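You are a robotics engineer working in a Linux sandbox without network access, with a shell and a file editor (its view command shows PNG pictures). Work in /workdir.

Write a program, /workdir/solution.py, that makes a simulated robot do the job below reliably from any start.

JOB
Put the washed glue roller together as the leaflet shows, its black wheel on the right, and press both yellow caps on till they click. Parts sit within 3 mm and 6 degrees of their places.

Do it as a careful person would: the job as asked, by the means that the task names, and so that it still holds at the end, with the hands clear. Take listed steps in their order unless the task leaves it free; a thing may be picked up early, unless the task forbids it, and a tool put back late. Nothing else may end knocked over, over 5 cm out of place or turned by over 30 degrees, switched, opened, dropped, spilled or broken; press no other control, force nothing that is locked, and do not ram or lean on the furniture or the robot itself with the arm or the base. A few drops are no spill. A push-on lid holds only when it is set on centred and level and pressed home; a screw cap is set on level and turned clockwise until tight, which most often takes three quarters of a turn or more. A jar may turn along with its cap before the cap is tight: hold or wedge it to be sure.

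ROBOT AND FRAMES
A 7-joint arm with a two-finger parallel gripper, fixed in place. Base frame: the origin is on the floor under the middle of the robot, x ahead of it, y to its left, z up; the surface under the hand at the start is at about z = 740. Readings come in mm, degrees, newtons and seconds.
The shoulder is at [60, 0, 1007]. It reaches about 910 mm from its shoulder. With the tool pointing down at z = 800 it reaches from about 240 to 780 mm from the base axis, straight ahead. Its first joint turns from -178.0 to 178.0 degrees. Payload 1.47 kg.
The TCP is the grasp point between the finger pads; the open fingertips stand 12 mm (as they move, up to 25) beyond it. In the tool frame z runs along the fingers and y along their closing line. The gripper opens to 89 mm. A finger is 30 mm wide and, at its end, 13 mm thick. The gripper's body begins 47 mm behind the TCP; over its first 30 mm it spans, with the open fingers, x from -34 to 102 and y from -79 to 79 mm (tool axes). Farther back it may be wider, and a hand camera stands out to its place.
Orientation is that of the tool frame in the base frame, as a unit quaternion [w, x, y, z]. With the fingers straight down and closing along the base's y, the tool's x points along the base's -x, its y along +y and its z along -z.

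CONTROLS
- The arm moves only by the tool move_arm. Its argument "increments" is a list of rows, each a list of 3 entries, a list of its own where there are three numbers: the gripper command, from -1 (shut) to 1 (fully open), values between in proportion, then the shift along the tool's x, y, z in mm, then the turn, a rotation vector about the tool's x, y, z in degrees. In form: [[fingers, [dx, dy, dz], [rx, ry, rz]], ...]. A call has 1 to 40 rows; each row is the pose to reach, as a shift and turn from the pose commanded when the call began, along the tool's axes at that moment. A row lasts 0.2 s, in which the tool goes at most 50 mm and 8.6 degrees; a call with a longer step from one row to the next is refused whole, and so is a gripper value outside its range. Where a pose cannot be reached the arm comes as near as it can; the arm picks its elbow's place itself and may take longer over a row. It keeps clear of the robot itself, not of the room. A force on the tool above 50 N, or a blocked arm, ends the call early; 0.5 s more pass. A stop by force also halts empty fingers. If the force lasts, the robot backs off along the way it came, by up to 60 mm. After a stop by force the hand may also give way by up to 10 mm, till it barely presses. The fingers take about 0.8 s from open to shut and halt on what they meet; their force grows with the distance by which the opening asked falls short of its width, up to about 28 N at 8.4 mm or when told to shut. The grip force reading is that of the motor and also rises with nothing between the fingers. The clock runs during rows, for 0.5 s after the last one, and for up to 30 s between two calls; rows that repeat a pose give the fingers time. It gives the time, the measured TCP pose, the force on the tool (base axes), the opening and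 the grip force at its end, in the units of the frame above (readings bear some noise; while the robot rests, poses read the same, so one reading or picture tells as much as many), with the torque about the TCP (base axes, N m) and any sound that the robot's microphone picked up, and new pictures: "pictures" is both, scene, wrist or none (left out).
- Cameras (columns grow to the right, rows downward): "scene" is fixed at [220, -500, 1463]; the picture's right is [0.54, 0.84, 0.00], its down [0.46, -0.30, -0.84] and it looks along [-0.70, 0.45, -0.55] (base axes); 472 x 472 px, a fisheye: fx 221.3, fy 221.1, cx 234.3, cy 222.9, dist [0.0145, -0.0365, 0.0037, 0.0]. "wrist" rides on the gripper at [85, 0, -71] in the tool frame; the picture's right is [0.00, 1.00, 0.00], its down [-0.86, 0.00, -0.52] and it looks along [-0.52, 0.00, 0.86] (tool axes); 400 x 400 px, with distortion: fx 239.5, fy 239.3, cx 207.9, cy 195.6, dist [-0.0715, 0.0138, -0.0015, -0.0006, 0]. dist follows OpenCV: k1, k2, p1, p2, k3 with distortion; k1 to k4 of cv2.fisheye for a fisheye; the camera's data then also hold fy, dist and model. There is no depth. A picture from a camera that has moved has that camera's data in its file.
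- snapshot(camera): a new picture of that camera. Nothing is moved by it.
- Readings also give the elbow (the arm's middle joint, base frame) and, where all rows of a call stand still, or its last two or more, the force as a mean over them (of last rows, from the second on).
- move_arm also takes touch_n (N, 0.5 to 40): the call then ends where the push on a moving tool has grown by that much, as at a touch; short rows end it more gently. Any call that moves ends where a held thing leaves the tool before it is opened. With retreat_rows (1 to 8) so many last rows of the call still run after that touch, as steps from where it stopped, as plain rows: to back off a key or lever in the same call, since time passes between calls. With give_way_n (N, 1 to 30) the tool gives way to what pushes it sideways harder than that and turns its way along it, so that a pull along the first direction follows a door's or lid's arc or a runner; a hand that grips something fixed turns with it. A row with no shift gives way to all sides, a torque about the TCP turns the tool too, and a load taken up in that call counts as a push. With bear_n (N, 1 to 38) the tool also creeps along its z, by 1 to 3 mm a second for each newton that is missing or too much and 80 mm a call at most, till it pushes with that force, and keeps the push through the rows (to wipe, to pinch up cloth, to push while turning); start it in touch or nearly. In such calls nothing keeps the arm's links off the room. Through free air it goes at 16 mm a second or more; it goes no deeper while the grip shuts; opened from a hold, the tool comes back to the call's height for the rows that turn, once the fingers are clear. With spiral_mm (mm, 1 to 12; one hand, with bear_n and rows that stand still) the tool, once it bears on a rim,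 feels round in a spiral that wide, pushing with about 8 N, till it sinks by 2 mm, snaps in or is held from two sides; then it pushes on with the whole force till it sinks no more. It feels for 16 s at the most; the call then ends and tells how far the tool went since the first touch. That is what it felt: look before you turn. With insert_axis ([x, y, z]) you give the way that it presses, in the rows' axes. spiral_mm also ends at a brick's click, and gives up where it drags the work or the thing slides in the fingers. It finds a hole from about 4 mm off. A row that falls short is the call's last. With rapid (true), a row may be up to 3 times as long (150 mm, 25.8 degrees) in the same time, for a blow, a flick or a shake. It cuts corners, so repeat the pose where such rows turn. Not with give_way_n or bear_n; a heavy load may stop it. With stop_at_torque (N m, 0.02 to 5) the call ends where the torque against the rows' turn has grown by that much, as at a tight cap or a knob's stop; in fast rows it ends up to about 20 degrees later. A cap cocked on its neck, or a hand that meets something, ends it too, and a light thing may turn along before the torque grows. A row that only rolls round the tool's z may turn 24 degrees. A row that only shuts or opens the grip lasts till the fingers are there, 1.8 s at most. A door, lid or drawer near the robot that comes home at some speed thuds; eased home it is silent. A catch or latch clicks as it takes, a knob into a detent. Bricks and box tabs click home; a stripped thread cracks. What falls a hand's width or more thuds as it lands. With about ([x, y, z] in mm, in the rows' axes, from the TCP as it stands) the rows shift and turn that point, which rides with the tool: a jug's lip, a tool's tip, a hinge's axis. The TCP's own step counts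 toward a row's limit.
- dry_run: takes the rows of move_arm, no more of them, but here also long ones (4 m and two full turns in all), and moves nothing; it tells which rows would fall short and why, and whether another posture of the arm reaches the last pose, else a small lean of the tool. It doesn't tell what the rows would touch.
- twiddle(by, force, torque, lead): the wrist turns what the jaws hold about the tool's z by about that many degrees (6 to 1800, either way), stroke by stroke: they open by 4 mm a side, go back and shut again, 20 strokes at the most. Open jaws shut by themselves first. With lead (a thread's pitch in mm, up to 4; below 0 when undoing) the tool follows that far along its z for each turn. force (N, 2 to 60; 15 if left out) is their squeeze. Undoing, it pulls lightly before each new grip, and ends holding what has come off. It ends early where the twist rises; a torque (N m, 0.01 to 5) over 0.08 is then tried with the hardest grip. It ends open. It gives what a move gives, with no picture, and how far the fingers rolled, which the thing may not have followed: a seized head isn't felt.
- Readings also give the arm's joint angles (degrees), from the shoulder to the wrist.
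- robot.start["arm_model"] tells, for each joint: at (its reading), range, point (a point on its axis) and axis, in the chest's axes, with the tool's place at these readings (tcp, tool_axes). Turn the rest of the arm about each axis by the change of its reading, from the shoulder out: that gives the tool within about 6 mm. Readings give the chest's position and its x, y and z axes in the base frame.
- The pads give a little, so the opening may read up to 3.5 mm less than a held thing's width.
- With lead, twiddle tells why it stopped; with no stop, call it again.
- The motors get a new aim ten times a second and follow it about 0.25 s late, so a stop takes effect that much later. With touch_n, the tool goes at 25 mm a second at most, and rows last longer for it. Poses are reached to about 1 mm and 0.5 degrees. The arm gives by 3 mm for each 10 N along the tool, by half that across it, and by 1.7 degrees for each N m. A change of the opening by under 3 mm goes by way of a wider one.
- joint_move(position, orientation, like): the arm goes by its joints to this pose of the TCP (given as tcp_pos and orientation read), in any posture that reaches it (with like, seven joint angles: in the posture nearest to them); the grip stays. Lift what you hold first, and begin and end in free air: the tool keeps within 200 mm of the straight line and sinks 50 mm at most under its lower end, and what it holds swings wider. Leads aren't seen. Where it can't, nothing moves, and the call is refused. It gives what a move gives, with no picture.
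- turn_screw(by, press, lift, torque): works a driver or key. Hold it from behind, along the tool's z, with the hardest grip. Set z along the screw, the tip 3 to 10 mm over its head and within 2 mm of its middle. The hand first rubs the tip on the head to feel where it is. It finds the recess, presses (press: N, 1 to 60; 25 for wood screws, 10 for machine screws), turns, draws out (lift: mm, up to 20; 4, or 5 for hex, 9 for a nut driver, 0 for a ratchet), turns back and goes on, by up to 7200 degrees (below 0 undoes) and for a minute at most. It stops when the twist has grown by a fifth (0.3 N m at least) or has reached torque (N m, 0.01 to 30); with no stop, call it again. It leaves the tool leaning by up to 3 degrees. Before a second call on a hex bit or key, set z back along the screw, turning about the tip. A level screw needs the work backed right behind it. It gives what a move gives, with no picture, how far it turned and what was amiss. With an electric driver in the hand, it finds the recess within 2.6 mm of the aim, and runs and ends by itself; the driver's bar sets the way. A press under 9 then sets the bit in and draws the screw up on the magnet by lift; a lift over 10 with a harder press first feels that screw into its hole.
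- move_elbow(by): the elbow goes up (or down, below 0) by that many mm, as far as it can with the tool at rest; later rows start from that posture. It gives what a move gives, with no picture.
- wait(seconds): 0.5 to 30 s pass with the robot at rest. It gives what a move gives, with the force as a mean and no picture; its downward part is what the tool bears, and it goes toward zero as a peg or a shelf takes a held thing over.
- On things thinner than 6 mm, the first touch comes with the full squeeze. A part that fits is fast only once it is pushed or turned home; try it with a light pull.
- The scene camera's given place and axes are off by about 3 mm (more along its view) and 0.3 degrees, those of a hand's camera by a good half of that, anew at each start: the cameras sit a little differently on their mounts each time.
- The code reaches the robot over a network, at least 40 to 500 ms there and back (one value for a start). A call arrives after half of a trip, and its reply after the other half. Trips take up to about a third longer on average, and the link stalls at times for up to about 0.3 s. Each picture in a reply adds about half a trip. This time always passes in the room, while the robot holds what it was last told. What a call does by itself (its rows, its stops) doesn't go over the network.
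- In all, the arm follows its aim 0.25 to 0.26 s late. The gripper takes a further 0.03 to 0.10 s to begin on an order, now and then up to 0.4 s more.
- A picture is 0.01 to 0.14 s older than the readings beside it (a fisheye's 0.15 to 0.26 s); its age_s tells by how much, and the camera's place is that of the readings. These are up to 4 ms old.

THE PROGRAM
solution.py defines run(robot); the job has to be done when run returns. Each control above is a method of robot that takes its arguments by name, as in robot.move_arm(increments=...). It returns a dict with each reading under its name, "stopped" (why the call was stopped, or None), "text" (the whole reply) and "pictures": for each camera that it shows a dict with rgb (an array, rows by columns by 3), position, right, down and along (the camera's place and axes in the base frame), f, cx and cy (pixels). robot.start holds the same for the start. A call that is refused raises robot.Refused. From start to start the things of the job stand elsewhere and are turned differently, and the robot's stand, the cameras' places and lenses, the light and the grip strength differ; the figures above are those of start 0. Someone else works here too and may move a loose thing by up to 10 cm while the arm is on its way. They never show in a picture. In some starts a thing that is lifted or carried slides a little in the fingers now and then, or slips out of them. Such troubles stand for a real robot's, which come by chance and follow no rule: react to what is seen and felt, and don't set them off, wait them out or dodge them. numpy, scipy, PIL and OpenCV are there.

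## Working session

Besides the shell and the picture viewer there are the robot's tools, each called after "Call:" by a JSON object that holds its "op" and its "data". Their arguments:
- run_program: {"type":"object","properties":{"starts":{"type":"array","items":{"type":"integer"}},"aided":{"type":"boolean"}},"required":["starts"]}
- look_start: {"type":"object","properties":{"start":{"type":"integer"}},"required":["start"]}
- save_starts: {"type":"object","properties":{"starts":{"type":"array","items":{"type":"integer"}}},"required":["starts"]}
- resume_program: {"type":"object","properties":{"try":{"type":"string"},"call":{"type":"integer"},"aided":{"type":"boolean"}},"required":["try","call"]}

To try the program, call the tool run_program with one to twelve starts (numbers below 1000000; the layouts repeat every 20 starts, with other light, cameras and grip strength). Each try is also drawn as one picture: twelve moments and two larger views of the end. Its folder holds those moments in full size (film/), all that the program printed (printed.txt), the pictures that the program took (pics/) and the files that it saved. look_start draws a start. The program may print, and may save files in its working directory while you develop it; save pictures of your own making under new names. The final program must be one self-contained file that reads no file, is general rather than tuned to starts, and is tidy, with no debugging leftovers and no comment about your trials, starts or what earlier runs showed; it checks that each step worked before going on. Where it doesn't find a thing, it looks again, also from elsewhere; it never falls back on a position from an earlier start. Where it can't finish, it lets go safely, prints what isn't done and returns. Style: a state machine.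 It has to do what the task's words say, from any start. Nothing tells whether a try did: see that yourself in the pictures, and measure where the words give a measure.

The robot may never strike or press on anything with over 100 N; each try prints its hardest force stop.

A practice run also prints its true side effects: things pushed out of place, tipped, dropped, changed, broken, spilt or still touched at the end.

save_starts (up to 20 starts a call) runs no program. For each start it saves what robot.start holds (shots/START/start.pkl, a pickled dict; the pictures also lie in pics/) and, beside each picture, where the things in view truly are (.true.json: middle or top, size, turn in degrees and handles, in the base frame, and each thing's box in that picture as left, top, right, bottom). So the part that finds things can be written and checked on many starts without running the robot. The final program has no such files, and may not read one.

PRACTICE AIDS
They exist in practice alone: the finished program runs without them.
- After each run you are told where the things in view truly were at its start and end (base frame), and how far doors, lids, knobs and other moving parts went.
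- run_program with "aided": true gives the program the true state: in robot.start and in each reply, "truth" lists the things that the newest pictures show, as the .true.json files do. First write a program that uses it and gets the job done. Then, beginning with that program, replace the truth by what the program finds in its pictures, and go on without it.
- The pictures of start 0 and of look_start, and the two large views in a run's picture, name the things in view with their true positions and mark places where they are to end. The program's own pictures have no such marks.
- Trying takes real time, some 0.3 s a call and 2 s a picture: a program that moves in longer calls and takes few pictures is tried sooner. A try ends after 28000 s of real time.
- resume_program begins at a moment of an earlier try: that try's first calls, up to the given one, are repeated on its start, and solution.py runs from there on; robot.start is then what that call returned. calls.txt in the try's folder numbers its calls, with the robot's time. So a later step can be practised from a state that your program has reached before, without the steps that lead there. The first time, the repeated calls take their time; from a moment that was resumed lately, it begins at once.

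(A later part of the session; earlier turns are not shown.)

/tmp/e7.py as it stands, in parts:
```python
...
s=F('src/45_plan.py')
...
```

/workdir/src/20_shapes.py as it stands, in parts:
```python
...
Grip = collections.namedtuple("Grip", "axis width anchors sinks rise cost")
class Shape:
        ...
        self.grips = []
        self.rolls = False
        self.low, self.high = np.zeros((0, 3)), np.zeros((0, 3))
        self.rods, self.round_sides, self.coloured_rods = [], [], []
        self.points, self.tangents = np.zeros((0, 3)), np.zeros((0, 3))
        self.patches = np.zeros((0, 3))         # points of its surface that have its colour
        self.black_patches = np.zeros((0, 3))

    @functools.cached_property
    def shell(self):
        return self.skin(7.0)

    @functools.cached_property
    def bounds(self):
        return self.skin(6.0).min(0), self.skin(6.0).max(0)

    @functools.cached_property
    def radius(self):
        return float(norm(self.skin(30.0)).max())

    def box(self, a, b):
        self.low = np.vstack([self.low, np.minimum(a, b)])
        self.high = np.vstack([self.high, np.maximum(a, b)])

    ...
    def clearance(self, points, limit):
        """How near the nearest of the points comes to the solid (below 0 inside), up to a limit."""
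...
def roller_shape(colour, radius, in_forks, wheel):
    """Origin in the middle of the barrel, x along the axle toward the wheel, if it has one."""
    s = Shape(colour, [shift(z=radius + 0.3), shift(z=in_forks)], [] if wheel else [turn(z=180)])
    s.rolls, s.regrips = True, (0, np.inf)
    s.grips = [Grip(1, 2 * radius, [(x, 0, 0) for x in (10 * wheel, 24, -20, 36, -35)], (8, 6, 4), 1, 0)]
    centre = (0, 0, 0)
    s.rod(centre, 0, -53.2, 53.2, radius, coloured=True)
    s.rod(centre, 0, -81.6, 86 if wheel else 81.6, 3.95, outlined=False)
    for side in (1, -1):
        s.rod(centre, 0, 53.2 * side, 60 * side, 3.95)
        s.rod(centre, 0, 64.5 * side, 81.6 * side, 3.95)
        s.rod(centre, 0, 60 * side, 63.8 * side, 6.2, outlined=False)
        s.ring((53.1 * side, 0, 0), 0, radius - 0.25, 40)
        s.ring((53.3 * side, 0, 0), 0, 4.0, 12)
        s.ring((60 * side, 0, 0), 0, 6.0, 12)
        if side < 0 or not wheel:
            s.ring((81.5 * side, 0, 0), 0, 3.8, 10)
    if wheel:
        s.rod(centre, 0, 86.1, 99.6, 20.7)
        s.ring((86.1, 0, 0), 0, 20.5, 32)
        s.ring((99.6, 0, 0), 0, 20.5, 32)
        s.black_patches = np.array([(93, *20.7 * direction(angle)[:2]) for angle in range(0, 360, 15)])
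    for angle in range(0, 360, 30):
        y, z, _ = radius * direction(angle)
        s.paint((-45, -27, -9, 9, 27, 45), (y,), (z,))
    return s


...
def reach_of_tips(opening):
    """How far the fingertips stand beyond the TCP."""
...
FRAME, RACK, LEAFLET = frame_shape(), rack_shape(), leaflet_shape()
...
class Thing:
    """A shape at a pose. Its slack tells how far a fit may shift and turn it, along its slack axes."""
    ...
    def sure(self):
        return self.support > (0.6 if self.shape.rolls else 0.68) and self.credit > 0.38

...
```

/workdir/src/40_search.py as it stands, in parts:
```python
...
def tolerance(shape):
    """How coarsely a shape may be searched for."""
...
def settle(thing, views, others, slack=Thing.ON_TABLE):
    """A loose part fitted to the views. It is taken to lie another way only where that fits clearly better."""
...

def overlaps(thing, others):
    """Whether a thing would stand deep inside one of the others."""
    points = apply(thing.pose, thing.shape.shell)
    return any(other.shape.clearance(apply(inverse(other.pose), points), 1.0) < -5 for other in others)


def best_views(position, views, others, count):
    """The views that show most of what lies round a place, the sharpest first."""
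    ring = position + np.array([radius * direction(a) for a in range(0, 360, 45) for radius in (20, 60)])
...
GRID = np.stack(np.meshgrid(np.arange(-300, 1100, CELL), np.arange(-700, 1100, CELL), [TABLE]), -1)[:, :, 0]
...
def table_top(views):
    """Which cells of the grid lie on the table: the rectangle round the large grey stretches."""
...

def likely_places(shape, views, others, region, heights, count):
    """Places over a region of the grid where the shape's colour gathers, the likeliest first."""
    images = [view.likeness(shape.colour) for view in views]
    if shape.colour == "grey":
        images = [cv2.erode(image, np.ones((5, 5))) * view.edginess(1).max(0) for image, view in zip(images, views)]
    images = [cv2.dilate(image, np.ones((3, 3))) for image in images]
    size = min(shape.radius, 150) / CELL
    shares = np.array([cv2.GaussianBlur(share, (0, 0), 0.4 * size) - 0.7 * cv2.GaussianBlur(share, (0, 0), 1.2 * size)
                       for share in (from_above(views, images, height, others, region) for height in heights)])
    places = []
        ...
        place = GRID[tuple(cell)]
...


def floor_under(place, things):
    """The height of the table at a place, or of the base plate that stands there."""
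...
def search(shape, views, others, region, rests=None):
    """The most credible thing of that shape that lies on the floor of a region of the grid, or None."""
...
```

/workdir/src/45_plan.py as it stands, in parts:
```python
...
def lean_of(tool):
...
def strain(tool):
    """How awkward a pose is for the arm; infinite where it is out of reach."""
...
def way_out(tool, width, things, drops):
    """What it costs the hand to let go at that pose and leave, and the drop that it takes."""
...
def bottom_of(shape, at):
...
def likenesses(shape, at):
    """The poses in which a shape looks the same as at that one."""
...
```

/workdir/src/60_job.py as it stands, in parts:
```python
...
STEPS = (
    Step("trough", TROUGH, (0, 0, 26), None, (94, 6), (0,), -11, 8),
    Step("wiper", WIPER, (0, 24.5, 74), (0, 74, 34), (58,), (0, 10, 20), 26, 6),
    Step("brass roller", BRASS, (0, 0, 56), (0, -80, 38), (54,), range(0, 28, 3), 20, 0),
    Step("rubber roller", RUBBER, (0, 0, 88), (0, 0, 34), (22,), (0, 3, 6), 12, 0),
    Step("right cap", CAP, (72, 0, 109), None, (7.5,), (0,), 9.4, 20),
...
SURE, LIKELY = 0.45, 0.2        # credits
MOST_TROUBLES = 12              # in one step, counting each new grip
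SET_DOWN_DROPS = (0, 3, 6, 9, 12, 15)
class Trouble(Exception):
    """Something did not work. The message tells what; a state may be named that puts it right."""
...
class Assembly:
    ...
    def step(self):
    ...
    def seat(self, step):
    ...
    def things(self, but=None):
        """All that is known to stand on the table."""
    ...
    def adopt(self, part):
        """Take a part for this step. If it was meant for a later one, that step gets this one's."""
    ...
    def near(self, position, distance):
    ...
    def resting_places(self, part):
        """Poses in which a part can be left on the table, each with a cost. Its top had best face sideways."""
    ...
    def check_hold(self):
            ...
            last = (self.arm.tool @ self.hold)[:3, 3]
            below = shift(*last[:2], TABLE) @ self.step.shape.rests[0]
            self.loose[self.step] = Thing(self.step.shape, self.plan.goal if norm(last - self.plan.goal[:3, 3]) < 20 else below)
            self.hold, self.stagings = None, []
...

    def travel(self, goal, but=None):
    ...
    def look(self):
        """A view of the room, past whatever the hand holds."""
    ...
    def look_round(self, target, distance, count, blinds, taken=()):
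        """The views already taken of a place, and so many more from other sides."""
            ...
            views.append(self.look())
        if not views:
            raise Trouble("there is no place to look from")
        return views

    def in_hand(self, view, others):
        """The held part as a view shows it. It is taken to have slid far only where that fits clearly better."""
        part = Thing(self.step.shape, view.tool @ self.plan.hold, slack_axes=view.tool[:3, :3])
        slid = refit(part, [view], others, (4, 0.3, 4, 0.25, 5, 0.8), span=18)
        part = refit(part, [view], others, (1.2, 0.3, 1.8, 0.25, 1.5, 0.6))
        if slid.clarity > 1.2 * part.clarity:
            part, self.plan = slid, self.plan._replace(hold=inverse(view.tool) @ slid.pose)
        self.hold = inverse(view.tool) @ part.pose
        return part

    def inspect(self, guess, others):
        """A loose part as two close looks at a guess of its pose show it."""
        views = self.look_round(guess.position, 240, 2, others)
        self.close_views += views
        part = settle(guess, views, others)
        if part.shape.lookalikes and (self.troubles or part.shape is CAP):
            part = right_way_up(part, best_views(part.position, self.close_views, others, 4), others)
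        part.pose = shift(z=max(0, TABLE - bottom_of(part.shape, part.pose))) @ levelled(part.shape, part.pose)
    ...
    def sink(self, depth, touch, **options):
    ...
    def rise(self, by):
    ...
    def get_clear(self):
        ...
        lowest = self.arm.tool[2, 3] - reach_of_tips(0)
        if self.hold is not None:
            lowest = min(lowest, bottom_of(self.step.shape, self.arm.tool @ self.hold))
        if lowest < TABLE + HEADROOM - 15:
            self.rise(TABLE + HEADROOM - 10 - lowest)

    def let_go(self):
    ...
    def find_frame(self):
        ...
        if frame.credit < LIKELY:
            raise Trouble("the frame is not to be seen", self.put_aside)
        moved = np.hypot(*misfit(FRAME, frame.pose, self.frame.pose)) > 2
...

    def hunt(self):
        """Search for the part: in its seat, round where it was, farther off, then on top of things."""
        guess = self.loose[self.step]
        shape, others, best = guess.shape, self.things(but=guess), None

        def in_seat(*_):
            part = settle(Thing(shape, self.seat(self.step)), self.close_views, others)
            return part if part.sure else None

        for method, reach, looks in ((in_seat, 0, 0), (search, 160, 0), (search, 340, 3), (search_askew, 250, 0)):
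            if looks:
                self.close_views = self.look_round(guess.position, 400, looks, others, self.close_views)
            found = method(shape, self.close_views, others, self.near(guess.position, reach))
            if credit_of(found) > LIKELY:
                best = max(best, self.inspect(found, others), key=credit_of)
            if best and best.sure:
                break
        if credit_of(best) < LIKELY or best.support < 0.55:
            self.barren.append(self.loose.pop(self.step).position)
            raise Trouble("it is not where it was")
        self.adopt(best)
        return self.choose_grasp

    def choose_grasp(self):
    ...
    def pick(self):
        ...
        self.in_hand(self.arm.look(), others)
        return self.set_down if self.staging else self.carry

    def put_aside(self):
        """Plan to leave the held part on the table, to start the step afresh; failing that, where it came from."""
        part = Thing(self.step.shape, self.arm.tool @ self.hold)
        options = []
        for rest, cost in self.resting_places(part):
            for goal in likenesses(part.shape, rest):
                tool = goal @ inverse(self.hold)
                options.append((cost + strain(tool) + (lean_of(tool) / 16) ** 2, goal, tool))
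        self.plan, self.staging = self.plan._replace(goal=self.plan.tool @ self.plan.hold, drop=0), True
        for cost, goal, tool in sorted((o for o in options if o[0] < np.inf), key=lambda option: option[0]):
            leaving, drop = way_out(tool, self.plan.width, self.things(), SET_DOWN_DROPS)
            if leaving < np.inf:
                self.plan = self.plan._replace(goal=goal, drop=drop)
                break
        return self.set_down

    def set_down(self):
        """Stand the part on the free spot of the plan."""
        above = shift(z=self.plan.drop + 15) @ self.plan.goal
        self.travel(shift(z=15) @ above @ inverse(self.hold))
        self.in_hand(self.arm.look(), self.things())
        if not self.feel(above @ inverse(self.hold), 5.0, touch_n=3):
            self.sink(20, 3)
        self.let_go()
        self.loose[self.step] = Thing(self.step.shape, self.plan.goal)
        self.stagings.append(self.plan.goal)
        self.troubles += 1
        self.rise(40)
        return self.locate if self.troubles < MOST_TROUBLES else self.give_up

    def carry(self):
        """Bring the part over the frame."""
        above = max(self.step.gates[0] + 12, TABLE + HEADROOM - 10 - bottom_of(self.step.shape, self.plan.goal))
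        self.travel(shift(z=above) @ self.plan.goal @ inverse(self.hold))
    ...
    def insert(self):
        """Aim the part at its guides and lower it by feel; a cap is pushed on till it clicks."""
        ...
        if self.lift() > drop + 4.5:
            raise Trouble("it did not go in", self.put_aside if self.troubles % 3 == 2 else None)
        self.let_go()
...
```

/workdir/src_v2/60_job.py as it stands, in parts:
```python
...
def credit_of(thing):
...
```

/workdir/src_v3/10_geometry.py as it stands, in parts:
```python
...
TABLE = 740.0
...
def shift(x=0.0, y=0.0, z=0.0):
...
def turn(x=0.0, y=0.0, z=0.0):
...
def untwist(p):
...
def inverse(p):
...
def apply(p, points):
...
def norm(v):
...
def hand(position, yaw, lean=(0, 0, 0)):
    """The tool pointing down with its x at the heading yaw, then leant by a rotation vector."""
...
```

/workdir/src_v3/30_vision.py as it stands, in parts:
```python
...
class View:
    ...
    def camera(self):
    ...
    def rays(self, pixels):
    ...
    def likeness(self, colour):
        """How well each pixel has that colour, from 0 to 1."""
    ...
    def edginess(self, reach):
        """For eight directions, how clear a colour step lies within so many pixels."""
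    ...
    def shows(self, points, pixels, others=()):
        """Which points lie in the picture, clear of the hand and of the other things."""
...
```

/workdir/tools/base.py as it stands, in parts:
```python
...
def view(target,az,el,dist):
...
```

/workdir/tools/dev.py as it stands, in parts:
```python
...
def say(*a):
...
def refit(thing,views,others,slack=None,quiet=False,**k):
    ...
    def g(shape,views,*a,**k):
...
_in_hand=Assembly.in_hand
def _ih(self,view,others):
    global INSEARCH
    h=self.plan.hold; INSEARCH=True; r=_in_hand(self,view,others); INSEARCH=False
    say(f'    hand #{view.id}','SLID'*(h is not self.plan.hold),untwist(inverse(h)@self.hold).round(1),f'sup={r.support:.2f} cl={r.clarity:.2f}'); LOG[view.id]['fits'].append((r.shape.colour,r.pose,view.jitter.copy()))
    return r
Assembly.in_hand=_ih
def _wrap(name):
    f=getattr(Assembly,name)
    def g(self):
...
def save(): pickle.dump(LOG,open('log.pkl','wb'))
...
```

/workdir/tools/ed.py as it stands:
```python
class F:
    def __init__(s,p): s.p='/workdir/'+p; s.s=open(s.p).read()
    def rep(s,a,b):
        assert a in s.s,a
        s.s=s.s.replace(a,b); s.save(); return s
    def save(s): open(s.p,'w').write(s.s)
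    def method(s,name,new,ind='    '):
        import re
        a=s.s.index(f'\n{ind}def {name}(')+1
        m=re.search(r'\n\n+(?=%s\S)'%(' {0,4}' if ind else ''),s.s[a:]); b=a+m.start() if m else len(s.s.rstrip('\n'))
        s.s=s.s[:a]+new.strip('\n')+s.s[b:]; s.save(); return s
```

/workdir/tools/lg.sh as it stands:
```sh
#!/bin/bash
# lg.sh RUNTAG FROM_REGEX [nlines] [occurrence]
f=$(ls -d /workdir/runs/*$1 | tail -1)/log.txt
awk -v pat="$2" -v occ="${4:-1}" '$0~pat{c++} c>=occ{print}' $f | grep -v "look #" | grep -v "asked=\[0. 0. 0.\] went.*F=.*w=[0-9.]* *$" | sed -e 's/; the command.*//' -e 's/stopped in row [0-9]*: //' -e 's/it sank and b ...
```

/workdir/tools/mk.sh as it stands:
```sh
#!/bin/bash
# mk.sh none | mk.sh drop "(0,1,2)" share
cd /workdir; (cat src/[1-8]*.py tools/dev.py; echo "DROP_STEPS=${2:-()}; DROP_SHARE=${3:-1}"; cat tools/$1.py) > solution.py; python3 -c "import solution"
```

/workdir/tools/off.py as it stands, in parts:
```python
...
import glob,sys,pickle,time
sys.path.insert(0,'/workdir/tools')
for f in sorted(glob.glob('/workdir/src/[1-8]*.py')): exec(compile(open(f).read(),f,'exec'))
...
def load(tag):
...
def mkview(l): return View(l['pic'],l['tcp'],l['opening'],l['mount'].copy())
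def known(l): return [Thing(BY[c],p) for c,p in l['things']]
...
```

```bash
cd /workdir && export OMP_NUM_THREADS=1 OPENBLAS_NUM_THREADS=1; bash tools/lg.sh 022_start21 "DROP at" 24 | cut -c1-140; bash tools/lg.sh 022_start29 "DROP at" 14| cut -c1-140; python3 tools/sv.py 022_start21 "[13,14,15,16,17,18,19,20]" 4 0.8; cp out/a.png out/b.png;  python3 tools/sv.py 022_start29 "[13,14,15,16,17,18,19,20]" 4 0.8; python3 -c "
from PIL import Image
a,b=Image.open('out/b.png'),Image.open('out/a.png'); c=Image.new('RGB',(a.width,a.height*2)); c.paste(a,(0,0)); c.paste(b,(0,a.height)); c.save('out/a.png')"
```

```text
 DROP at row 17/24 [416. 152. 913.]
 mv t=96.9 {} asked=[0. 0. 0.] went=[-1.2 0.1 -0.5] F=[-0.4, 0.5, -0.1] w=0.0 lift=124.1 
== recover [trough] t=96.9 cpu=30
== locate [trough] t=96.9 cpu=30
 inspect #16 [409.6 142.8 765.1] up=[-0.18 0.02 -0.98] sup=0.44 cr=0.22 cl=0.16 TRUE ([404.0, 130.0, 817.0], 65)
== hunt [trough] t=104.8 cpu=31
 fit grey [15, 16] moved=[-2. 7.8 -0. 0. 0. -0.3] sup=0.34/361 cr=0.13 cl=0.11
 fit grey [15, 16] moved=[4.5 -3.9 -9.7 10.1 -0.3 -0.3] sup=0.34/374 cr=0.11 cl=0.13
 search grey -> [544.2 107.3 767.8] up=[0. 1. 0.] sup=0.60 cr=0.47 cl=0.33 28s
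 inspect #18 [552. 106.3 775.7] up=[0.11 0.99 0.11] sup=0.57 cr=0.40 cl=0.39 TRUE ([404.0, 130.0, 817.0], 65)
 search grey -> [547.5 88.8 767.7] up=[-0. 1. 0.] sup=0.47 cr=0.31 cl=0.31 31s
 inspect #23 [550.1 81.9 772.7] up=[-0.07 1. 0.06] sup=0.67 cr=0.47 cl=0.40 TRUE ([404.0, 130.0, 817.0], 65)
 search_askew grey -> [586. 322.5 870.1] up=[0.76 0.51 0.4] sup=0.82 cr=0.72 cl=0.49 92s
 inspect #25 [596.6 313.3 860.9] up=[0.74 0.6 0.31] sup=0.36 cr=0.26 cl=0.17 TRUE ([404.0, 130.0, 817.0], 65)
== choose_grasp [trough] t=257.0 cpu=189
 misfit 122.2 mm 88.0 deg [120.9 -16.2 7.1]
 plan w=28+9 lean=45/41 drop=0 cost=55.8 staging=True at=[541. 30. 814.] goalup=[-1. 0. 0.]
== pick [trough] t=257.0 cpu=192
 fit grey [26] moved=[-0.8 2.7 0. -0. 0.3 0.] sup=0.70/121 cr=0.49 cl=0.44
 fit grey [26] moved=[-0.1 0.3 -0. 0.2 0. 0.3] sup=0.72/119 cr=0.50 cl=0.44
 mv t=272.2 {touch_n: 5} asked=[2.2 35.6 -34.7] went=[0.5 34.6 -35.1] F=[0.4, -0.3, 0.1] w=36.8 
 fit grey [27] moved=[-2. 0.8 0. 0. -0.2 -0.] sup=0.60/92 cr=0.40 cl=0.41
 fit grey [27] moved=[0.3 0.3 0.3 -0.8 -0. 0.2] sup=0.62/94 cr=0.36 cl=0.41
 mv t=274.6 {touch_n: 5} asked=[1. 16.4 -15.3] went=[-0.1 16.1 -16.1] F=[0.3, -0.6, -0.7] w=36.8 
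 DROP at row 24/27 [323. 468. 915.]
 mv t=90.4 {} asked=[0. 0. 0.] went=[0.1 -1.8 0.2] F=[0.7, 0.0, -0.5] w=0.0 lift=124.6 
== recover [trough] t=90.4 cpu=32
== locate [trough] t=90.4 cpu=32
 inspect #15 [322.4 448.6 768.5] up=[-0.2 -0.07 0.98] sup=0.39 cr=0.24 cl=0.22 TRUE ([325.0, 471.0, 811.0], 46)
== hunt [trough] t=98.8 cpu=33
 fit grey [14, 15] moved=[6.6 8.7 -0. 0. -0. 1.2] sup=0.34/408 cr=0.17 cl=0.13
 fit grey [14, 15] moved=[0. -3.7 -7.2 -15.9 -3.7 0.2] sup=0.35/350 cr=0.13 cl=0.13
 search grey -> [298.1 378.6 753.5] up=[-0. -0. -1.] sup=0.45 cr=0.32 cl=0.27 31s
 inspect #17 [300.5 387.7 753.5] up=[0. -0. -1.] sup=0.24 cr=0.16 cl=0.12 TRUE ([325.0, 471.0, 811.0], 46)
 search grey -> [524.9 464.7 767.7] up=[0. 1. -0.] sup=0.48 cr=0.34 cl=0.23 31s
 inspect #22 [528.3 473.5 775.2] up=[-0.12 0.99 -0.01] sup=0.25 cr=0.19 cl=0.15 TRUE ([325.0, 471.0, 811.0], 46)
 search_askew grey -> [384.7 684. 864.1] up=[-0.37 0.87 -0.32] sup=0.95 cr=0.84 cl=0.60 75s
 inspect #24 [379.9 679.2 864.1] up=[-0.37 0.87 -0.33] sup=0.37 cr=0.32 cl=0.21 TRUE ([325.0, 471.0, 811.0], 46)
```

View /workdir/out/a.png

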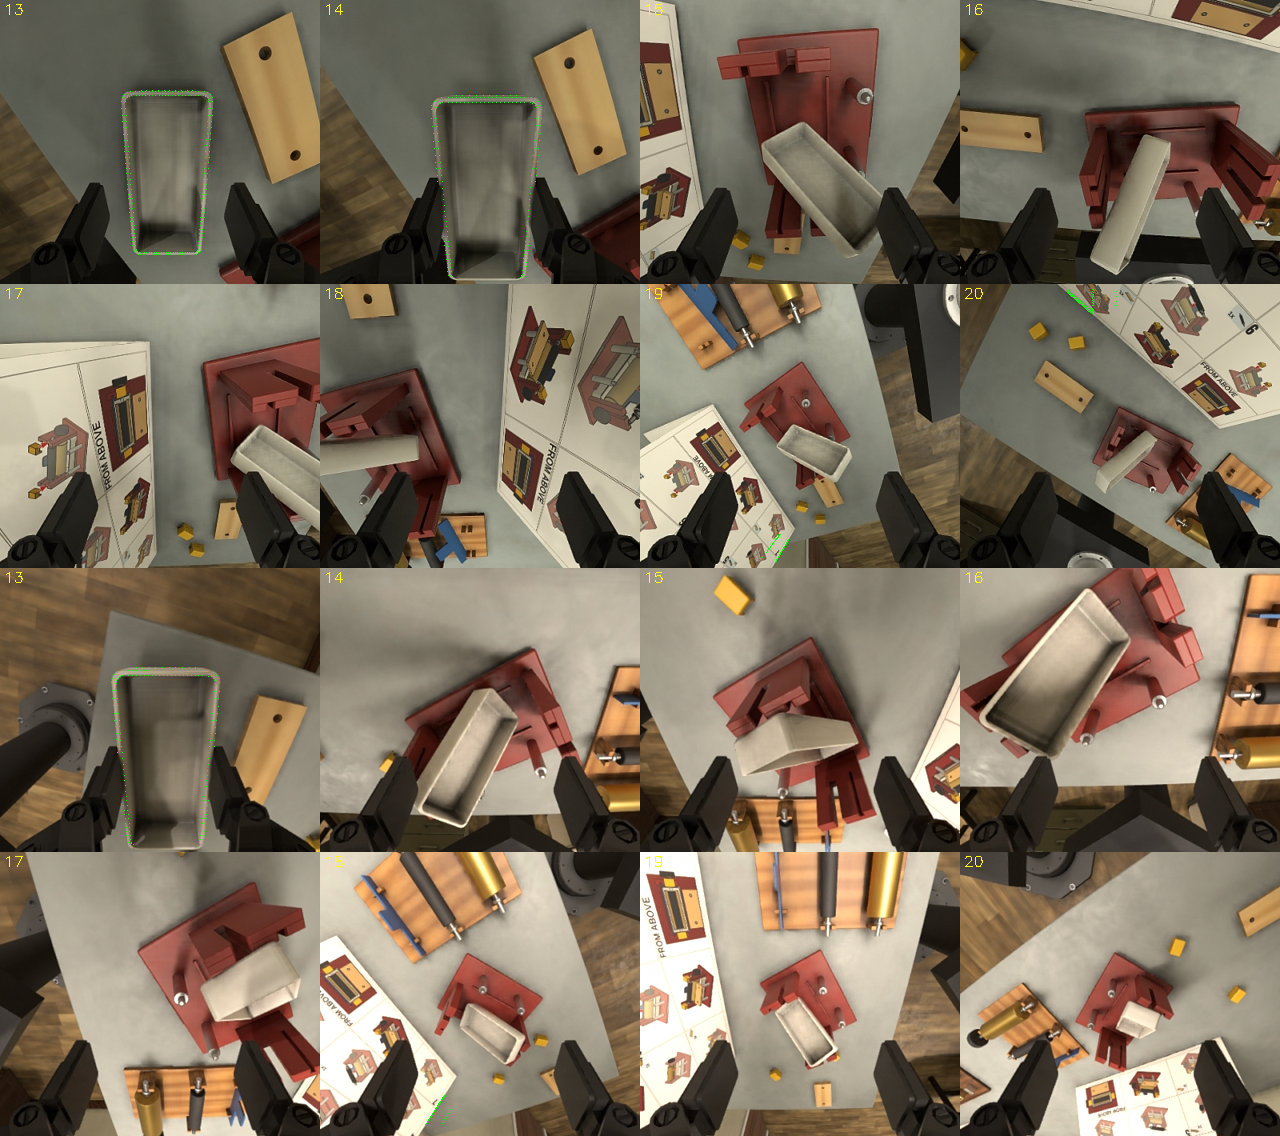

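```bash
cd /workdir && cp -r src src_v4 && export OMP_NUM_THREADS=1 OPENBLAS_NUM_THREADS=1; cat > /tmp/e1.py <<'E'
import sys; sys.path.insert(0,'/workdir/tools')
from ed import F
f=F('src/30_vision.py')
f.rep('''    @functools.cached_property
    def open_field(self):
        """1 where the picture shows the room, 0 on its border and on the hand."""
        height, width = self.smooth.shape[:2]
        pixels = np.stack(np.meshgrid(np.arange(2, width, 4), np.arange(2, height, 4)), -1).reshape(-1, 2)
        field = self.shows(self.camera[:3, 3] + 400 * self.rays(pixels), pixels).reshape(height // 4, width // 4)
        return cv2.resize(field.astype(np.float32), (width, height), interpolation=cv2.INTER_NEAREST)
''','''    def field_past(self, things):
        """1 where the picture shows the room past the things and the hand, else 0."""
        height, width = self.smooth.shape[:2]
        pixels = np.stack(np.meshgrid(np.arange(2, width, 4), np.arange(2, height, 4)), -1).reshape(-1, 2)
        field = self.shows(self.camera[:3, 3] + 2000 * self.rays(pixels), pixels, things).reshape(height // 4, -1)
        return cv2.resize(field.astype(np.float32), (width, height), interpolation=cv2.INTER_NEAREST)

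    @functools.cached_property
    def open_field(self):
        return self.field_past([])
''')
f=F('src/40_search.py')
f.rep('''    images = [view.likeness(shape.colour) for view in views]
    if shape.colour == "grey":
        images = [cv2.erode(image, np.ones((5, 5))) * view.edginess(1).max(0) for image, view in zip(images, views)]
    images = [cv2.dilate(image, np.ones((3, 3))) for image in images]
''','''    images = [traces(shape, view, others) for view in views]
''')
f.rep('''def likely_places(''','''def traces(shape, view, others):
    """The pixels that may show the shape. Grey counts only at an edge, or where it covers something else."""
    past_leaflet = view.field_past([thing for thing in others if thing.shape is LEAFLET])
    image = view.likeness(shape.colour) * cv2.erode(past_leaflet, np.ones((13, 13)))
    if shape.colour == "grey":
        covering = 1 - view.field_past([thing for thing in others if thing.shape in (FRAME, RACK)])
        image = cv2.erode(image, np.ones((5, 5))) * np.maximum(view.edginess(1).max(0), covering)
    return cv2.dilate(image, np.ones((3, 3)))


def likely_places(''')
f.method('overlaps','''
def overlaps(thing, others):
    """Whether a thing would stand well inside one of the others."""
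    points = apply(thing.pose, thing.shape.shell)
    samples = np.array_split(points[np.random.default_rng(0).permutation(len(points))], 6)
    return any(max(other.shape.clearance(apply(inverse(other.pose), sample), 1.0) for sample in samples)
               < -0.8 * tolerance(other.shape) for other in others)
''','')
F('src/20_shapes.py').rep('and self.credit > 0.38','and self.credit > 0.3')
E
python3 /tmp/e1.py
cat > tools/t33.py <<'E'
# regression of hunts: t33.py part(0/1)
exec(open('/workdir/tools/off.py').read())
import os
NAME={'trough':'glue trough','wiper':'glue wiper','brass roller':'brass roller','rubber roller':'rubber roller','right cap':'bearing cap','left cap':'bearing cap','shelf':'feed shelf'}
def cases(pat='02[0-9]'):
    for d in sorted(glob.glob(f'/workdir/runs/*{pat}_start*')):
        last=None; seen=set(); L=None
        for l in open(d+'/log.txt'):
            m=re.search(r'look #(\d+)',l)
            if m: last=int(m[1])
            m=re.match(r'== hunt \[(.*?)\]',l)
            if m:
                L=L or pickle.load(open(d+'/log.pkl','rb')); st=[s for s in STEPS if s.name==m[1]][0]
                K=known(L[last]); g=[p for c,p,j in L[last]['fits'] if c==st.shape.colour][-1]
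                own=min([t for t in K if t.shape is st.shape],key=lambda t:norm(t.position-g[:3,3]),default=None)
                if own is None: continue
                others=[t for t in K if t is not own]
                tr=[t for l in L[last-1:last+1] for t in l['truth'] or [] if t['name']==NAME[st.name] and all(norm(o.position-t['centre'])>8 for o in others if o.shape is st.shape)]
                if not tr: continue
                t=min(tr,key=lambda t:norm(own.position-t['centre'])); key=(st.name,tuple(np.round(np.array(t['centre'])/10)))
                if key in seen or norm((own.position-t['centre'])[:2])>200: continue
                seen.add(key); yield os.path.basename(d)[-11:],last,st,L,own,others,t
if __name__=='__main__':
  for n,(tag,i,st,L,own,others,t) in enumerate(cases()):
    if n%2!=int(sys.argv[1]) or len(sys.argv)>2 and not re.search(sys.argv[2],st.name): continue
    vs=[mkview(l) for l in L[i-1:i+1]]; table=table_top([v for v in map(mkview,L[:8]) if v.camera[2,3]>1180])
    out=f"{tag[:3]}_{tag[-2:]} #{i} {st.name[:6]} z{t['centre'][2]:.0f} t{t['tilt']} d{norm((own.position-t['centre'])[:2]):.0f} over={floor_under(own.position,others)-TABLE:.0f}"
    for f,r in ((search,160),(search_askew,130)):
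        t0=time.process_time(); c=f(st.shape,vs,others,table&(norm((GRID-own.position)[...,:2])<r))
        out+=' | '+(f"e{norm(c.position-t['centre']):.0f} {c.support:.2f} {c.credit:.2f}" if c else 'None')+f' {time.process_time()-t0:.0f}s'
        if c and c.sure and norm(c.position-t['centre'])<13: break
    print(out,flush=True)
E
(python3 tools/t33.py 0 > /tmp/o0 2>&1 & python3 tools/t33.py 1 > /tmp/o1 2>&1; wait); sort /tmp/o0 /tmp/o1
```

```text
Still running in the background as job /tmp/bash_jobs.1000/cd22c8bb6429 (pid 7130).
```

```bash
sort /tmp/o0 /tmp/o1; ps aux | grep t33 | head
```

```text
020_22 #128 wiper z741 t90 d13 over=0 | e1 0.97 0.94 2s
020_22 #138 wiper z814 t2 d9 over=10 | None 0s | e1 0.93 0.89 105s
020_22 #15 trough z762 t18 d73 over=10 | e15 0.53 0.43 25s | e1 0.83 0.57 81s
020_22 #156 brass  z768 t27 d72 over=0 | e9 0.80 0.51 54s
020_22 #173 rubber z752 t27 d98 over=0 | e0 0.69 0.48 18s
020_22 #215 left c z750 t90 d102 over=0 | e1 0.87 0.79 2s
020_22 #298 left c z750 t90 d67 over=0 | e1 0.90 0.83 2s
020_22 #43 wiper z747 t101 d62 over=8 | e3 0.63 0.61 35s | e1 0.97 0.94 94s
020_22 #61 wiper z741 t90 d60 over=0 | e1 0.93 0.90 3s
020_22 #79 wiper z741 t90 d1 over=0 | e1 0.99 0.96 2s
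020_23 #15 trough z754 t0 d26 over=0 | e1 0.99 0.92 2s
020_23 #34 wiper z749 t90 d76 over=8 | e1 0.94 0.90 13s
020_28 #120 left c z750 t90 d100 over=0 | e1 0.84 0.78 1s
020_28 #15 trough z754 t0 d74 over=0 | e1 0.97 0.86 2s
020_28 #29 wiper z774 t0 d10 over=8 | e36 0.33 0.13 36s | e1 0.96 0.53 96s
020_28 #36 wiper z770 t3 d43 over=10 | e4 0.78 0.73 12s
020_28 #54 brass  z760 t11 d78 over=10 | e9 0.84 0.50 40s
020_28 #70 rubber z774 t44 d4 over=8 | e1 0.87 0.76 3s
020_28 #89 right  z750 t0 d31 over=0 | e1 0.94 0.88 1s
020_28 #95 right  z750 t0 d73 over=0 | e1 0.90 0.74 4s
020_32 #107 wiper z814 t2 d3 over=10 | None 0s | e1 0.94 0.87 94s
020_32 #125 brass  z778 t9 d36 over=8 | e9 0.88 0.61 9s
020_32 #141 rubber z763 t81 d38 over=0 | e3 0.70 0.56 13s
020_32 #160 right  z750 t0 d8 over=0 | e57 0.95 0.86 2s | e57 0.97 0.88 32s
020_32 #22 trough z754 t0 d27 over=0 | e1 0.99 0.85 2s
020_32 #42 wiper z747 t99 d51 over=0 | e3 0.70 0.67 39s
021_42 #38 brass  z768 t40 d140 over=0 | e8 0.78 0.58 8s
021_43 #49 rubber z774 t9 d1 over=8 | e1 0.84 0.69 10s
021_53 #27 wiper z774 t4 d25 over=8 | e35 0.51 0.27 45s | e1 0.94 0.48 97s
021_56 #68 right  z750 t0 d79 over=0 | e2 0.78 0.63 4s
021_58 #15 trough z754 t0 d97 over=0 | e1 0.85 0.70 5s
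021_58 #28 wiper z774 t0 d3 over=8 | e40 0.47 0.19 28s | e1 0.89 0.57 96s
022_20 #112 shelf z745 t0 d77 over=0 | e1 1.00 0.96 1s
022_20 #14 trough z754 t0 d49 over=10 | e1 0.98 0.91 2s
022_20 #52 brass  z760 t2 d93 over=10 | e10 0.84 0.50 40s
022_20 #69 rubber z837 t80 d13 over=10 | e143 0.23 0.15 19s | e1 0.86 0.78 23s
022_21 #137 shelf z751 t84 d173 over=10 | e273 0.54 0.29 13s | e275 0.74 0.44 38s
022_21 #16 trough z817 t65 d19 over=10 | e141 0.25 0.20 34s | e1 0.90 0.68 91s
022_21 #57 wiper z765 t51 d38 over=8 | e52 0.33 0.13 24s | e0 1.00 0.96 112s
022_21 #94 rubber z852 t9 d8 over=10 | e108 0.29 0.19 17s | e1 0.89 0.68 10s
022_24 #114 shelf z745 t180 d163 over=10 | e0 0.96 0.91 2s
022_24 #15 trough z754 t0 d94 over=0 | e22 0.82 0.69 6s | e18 0.82 0.77 79s
022_24 #39 wiper z741 t90 d86 over=10 | e1 0.90 0.87 3s
022_25 #16 trough z754 t0 d35 over=0 | e0 0.98 0.89 2s
022_25 #44 brass  z778 t4 d45 over=8 | e8 0.79 0.53 56s
022_25 #84 left c z750 t180 d115 over=10 | e1 0.92 0.84 2s
022_26 #101 left c z750 t0 d35 over=0 | e1 0.79 0.73 4s
022_26 #15 trough z768 t90 d86 over=0 | e1 0.66 0.61 27s | e7 0.80 0.74 79s
022_26 #41 wiper z774 t0 d43 over=8 | e1 0.89 0.55 56s
022_26 #48 wiper z774 t0 d13 over=8 | e1 0.91 0.51 53s
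022_26 #78 rubber z752 t168 d43 over=0 | e0 0.74 0.47 28s
022_27 #15 trough z759 t11 d25 over=0 | e5 0.65 0.52 32s | e2 0.96 0.77 98s
022_27 #50 brass  z768 t31 d69 over=0 | e10 0.76 0.43 64s
022_27 #97 shelf z745 t180 d41 over=0 | e1 1.00 0.96 2s
022_29 #15 trough z811 t46 d15 over=10 | e149 0.58 0.31 34s | e48 0.72 0.48 90s
022_29 #180 brass  z796 t39 d10 over=10 | e29 0.50 0.48 50s | e9 0.78 0.56 26s
022_29 #202 right  z750 t0 d35 over=0 | e1 0.81 0.70 3s
022_30 #63 brass  z786 t142 d60 over=10 | e24 0.33 0.24 48s | e9 0.80 0.70 26s
agent     7343  0.0  0.0   4320  2616 ?        S    13:00   0:00 grep t33
```

```bash
cd /workdir && export OMP_NUM_THREADS=1 OPENBLAS_NUM_THREADS=1; cat > /tmp/e2.py <<'E'
import sys; sys.path.insert(0,'/workdir/tools')
from ed import F
F('src/20_shapes.py').rep('''    s.grips = [Grip(1, 2 * radius, [(x, 0, 0) for x in (10 * wheel, 24, -20, 36, -35)], (8, 6, 4), 1, 0)]
''','''    s.grips = [Grip(1, 2 * radius, [(x, 0, 0) for x in xs], (8, 6, 4), 1, cost)
               for xs, cost in (((10 * wheel, 24, -20), 0), ((36, -35), 1 + 4 * wheel))]
''')
f=F('src/60_job.py')
f.rep('''        if not views:
            raise Trouble("there is no place to look from")
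        return views
''','''        return views or [self.look()]
''')
f.rep('''            below = shift(*last[:2], TABLE) @ self.step.shape.rests[0]
''','''            below = shift(*last[:2], floor_under(last, self.things())) @ self.step.shape.rests[0]
''')
f.method('in_hand','''
    def in_hand(self, view, others):
        """The held part as a view shows it. It is taken to have slid far only where that fits clearly better."""
        def fitted(swing=0, slack=(4, 0.3, 4, 0.25, 5, 0.8), span=18):
            tips = shift(z=reach_of_tips(self.plan.width) - 6)
            at = view.tool @ tips @ turn(y=swing) @ inverse(tips) @ self.plan.hold
            return refit(Thing(self.step.shape, at, slack, view.tool[:3, :3]), [view], others, span=span)

        part, slid = fitted(0, (1.2, 0.3, 1.8, 0.25, 1.5, 0.6), 10), fitted()
        if max(part.support, slid.support) < 0.42:
            self.hold = inverse(view.tool) @ max(map(fitted, range(-60, 61, 10)), key=lambda t: t.support).pose
            raise Trouble("it has turned in the fingers", self.put_aside)
        if slid.clarity > 1.2 * part.clarity:
            part, self.plan = slid, self.plan._replace(hold=inverse(view.tool) @ slid.pose)
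        self.hold = inverse(view.tool) @ part.pose
        return part
''')
f.method('hunt','''
    def hunt(self):
        """Search for the part: in its seat, round where it was, farther off, then on top of things."""
        guess = self.loose[self.step]
        shape, others = guess.shape, self.things(but=guess)

        def in_seat(*_):
            part = settle(Thing(shape, self.seat(self.step)), self.close_views, others)
            return part if part.sure else None

        for method, reach, looks in ((in_seat, 0, 0), (search, 160, 0), (search, 340, 3),
                                     (search_askew, 130, 0), (search_askew, 340, 2)):
            if looks:
                self.close_views = self.look_round(guess.position, 400, looks, others, self.close_views)
            found = method(shape, self.close_views, others, self.near(guess.position, reach))
            if credit_of(found) > LIKELY:
                part = self.inspect(found, others)
                if part.sure:
                    self.adopt(part)
                    return self.choose_grasp
        self.barren.append(self.loose.pop(self.step).position)
        raise Trouble("it is not where it was")
''')
f.method('put_aside','''
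    def put_aside(self):
        """Plan to leave the held part on the table, to start the step afresh; failing that, where it came from."""
        part = Thing(self.step.shape, self.arm.tool @ self.hold)
        options = []
        for rest, cost in self.resting_places(part):
            for goal in likenesses(part.shape, rest):
                tool = goal @ inverse(self.plan.hold)
                options.append((cost + strain(tool) + (lean_of(tool) / 16) ** 2, goal, tool))
        self.plan, self.staging = self.plan._replace(goal=self.plan.tool @ self.plan.hold, drop=0), True
        for cost, goal, tool in sorted((o for o in options if o[0] < np.inf), key=lambda option: option[0]):
            leaving, drop = way_out(tool, self.plan.width, self.things(), SET_DOWN_DROPS)
            if leaving < np.inf:
                self.plan = self.plan._replace(goal=goal, drop=drop)
                break
        return self.set_down
''')
f.method('set_down','''
    def set_down(self):
        """Stand the part on the free spot of the plan. If it hangs askew in the fingers, the table rights it."""
        shape, goal = self.step.shape, self.plan.goal
        tool = shift(z=self.plan.drop) @ goal @ inverse(self.plan.hold)
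        hang = max(0, bottom_of(shape, tool @ self.plan.hold) - bottom_of(shape, tool @ self.hold))
        self.stagings.append(goal)
        self.travel(shift(z=hang + 25) @ tool)
        self.sink(hang + 30, 3)
        if self.arm.tool[2, 3] > tool[2, 3] + 12:
            self.sink(self.arm.tool[2, 3] - tool[2, 3], 10)
        self.let_go()
        self.loose[self.step] = Thing(shape, goal)
        self.troubles += 1
        self.rise(40)
        return self.locate if self.troubles < MOST_TROUBLES else self.give_up
''')
f.rep('''raise Trouble("it did not go in", self.put_aside if self.troubles % 3 == 2 else None)''','''raise Trouble("it did not go in")''')
f.rep('''        if self.hold is not None:
            return self.remedy or (self.set_down if self.staging else self.carry)
''','''        if self.hold is not None:
            again = self.set_down if self.staging else self.carry
            return self.remedy or (again if self.troubles % 3 else self.put_aside)
''')
E
python3 /tmp/e2.py; pkill -f t33.py; tail -1 /tmp/o1; bash tools/mk.sh drop "(3,0,1,2,3,4,5,6)" 1; grep -n "SLID" tools/dev.py | head -2
```

```text
022_29 #180 brass  z796 t39 d10 over=10 | e29 0.50 0.48 50s | e9 0.78 0.56 26s
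61:    say(f'    hand #{view.id}','SLID'*(h is not self.plan.hold),untwist(inverse(h)@self.hold).round(1),f'sup={r.support:.2f} cl={r.clarity:.2f}'); LOG[view.id]['fits'].append((r.shape.colour,r.pose,view.jitter.copy()))
```

```bash
cd /workdir && python3 - <<'E'
import sys; sys.path.insert(0,'/workdir/tools')
from ed import F
F('tools/dev.py').rep('''    h=self.plan.hold; INSEARCH=True; r=_in_hand(self,view,others); INSEARCH=False
''','''    h=self.plan.hold; INSEARCH=True
    try: r=_in_hand(self,view,others)
    except Trouble: say(f'    hand #{view.id} SWUNG',untwist(self.hold@inverse(h)).round(1)); raise
    finally: INSEARCH=False
''')
E
bash tools/mk.sh drop "(3,0,1,2,3,4,5,6)" 1
```

```text
(no output)
```

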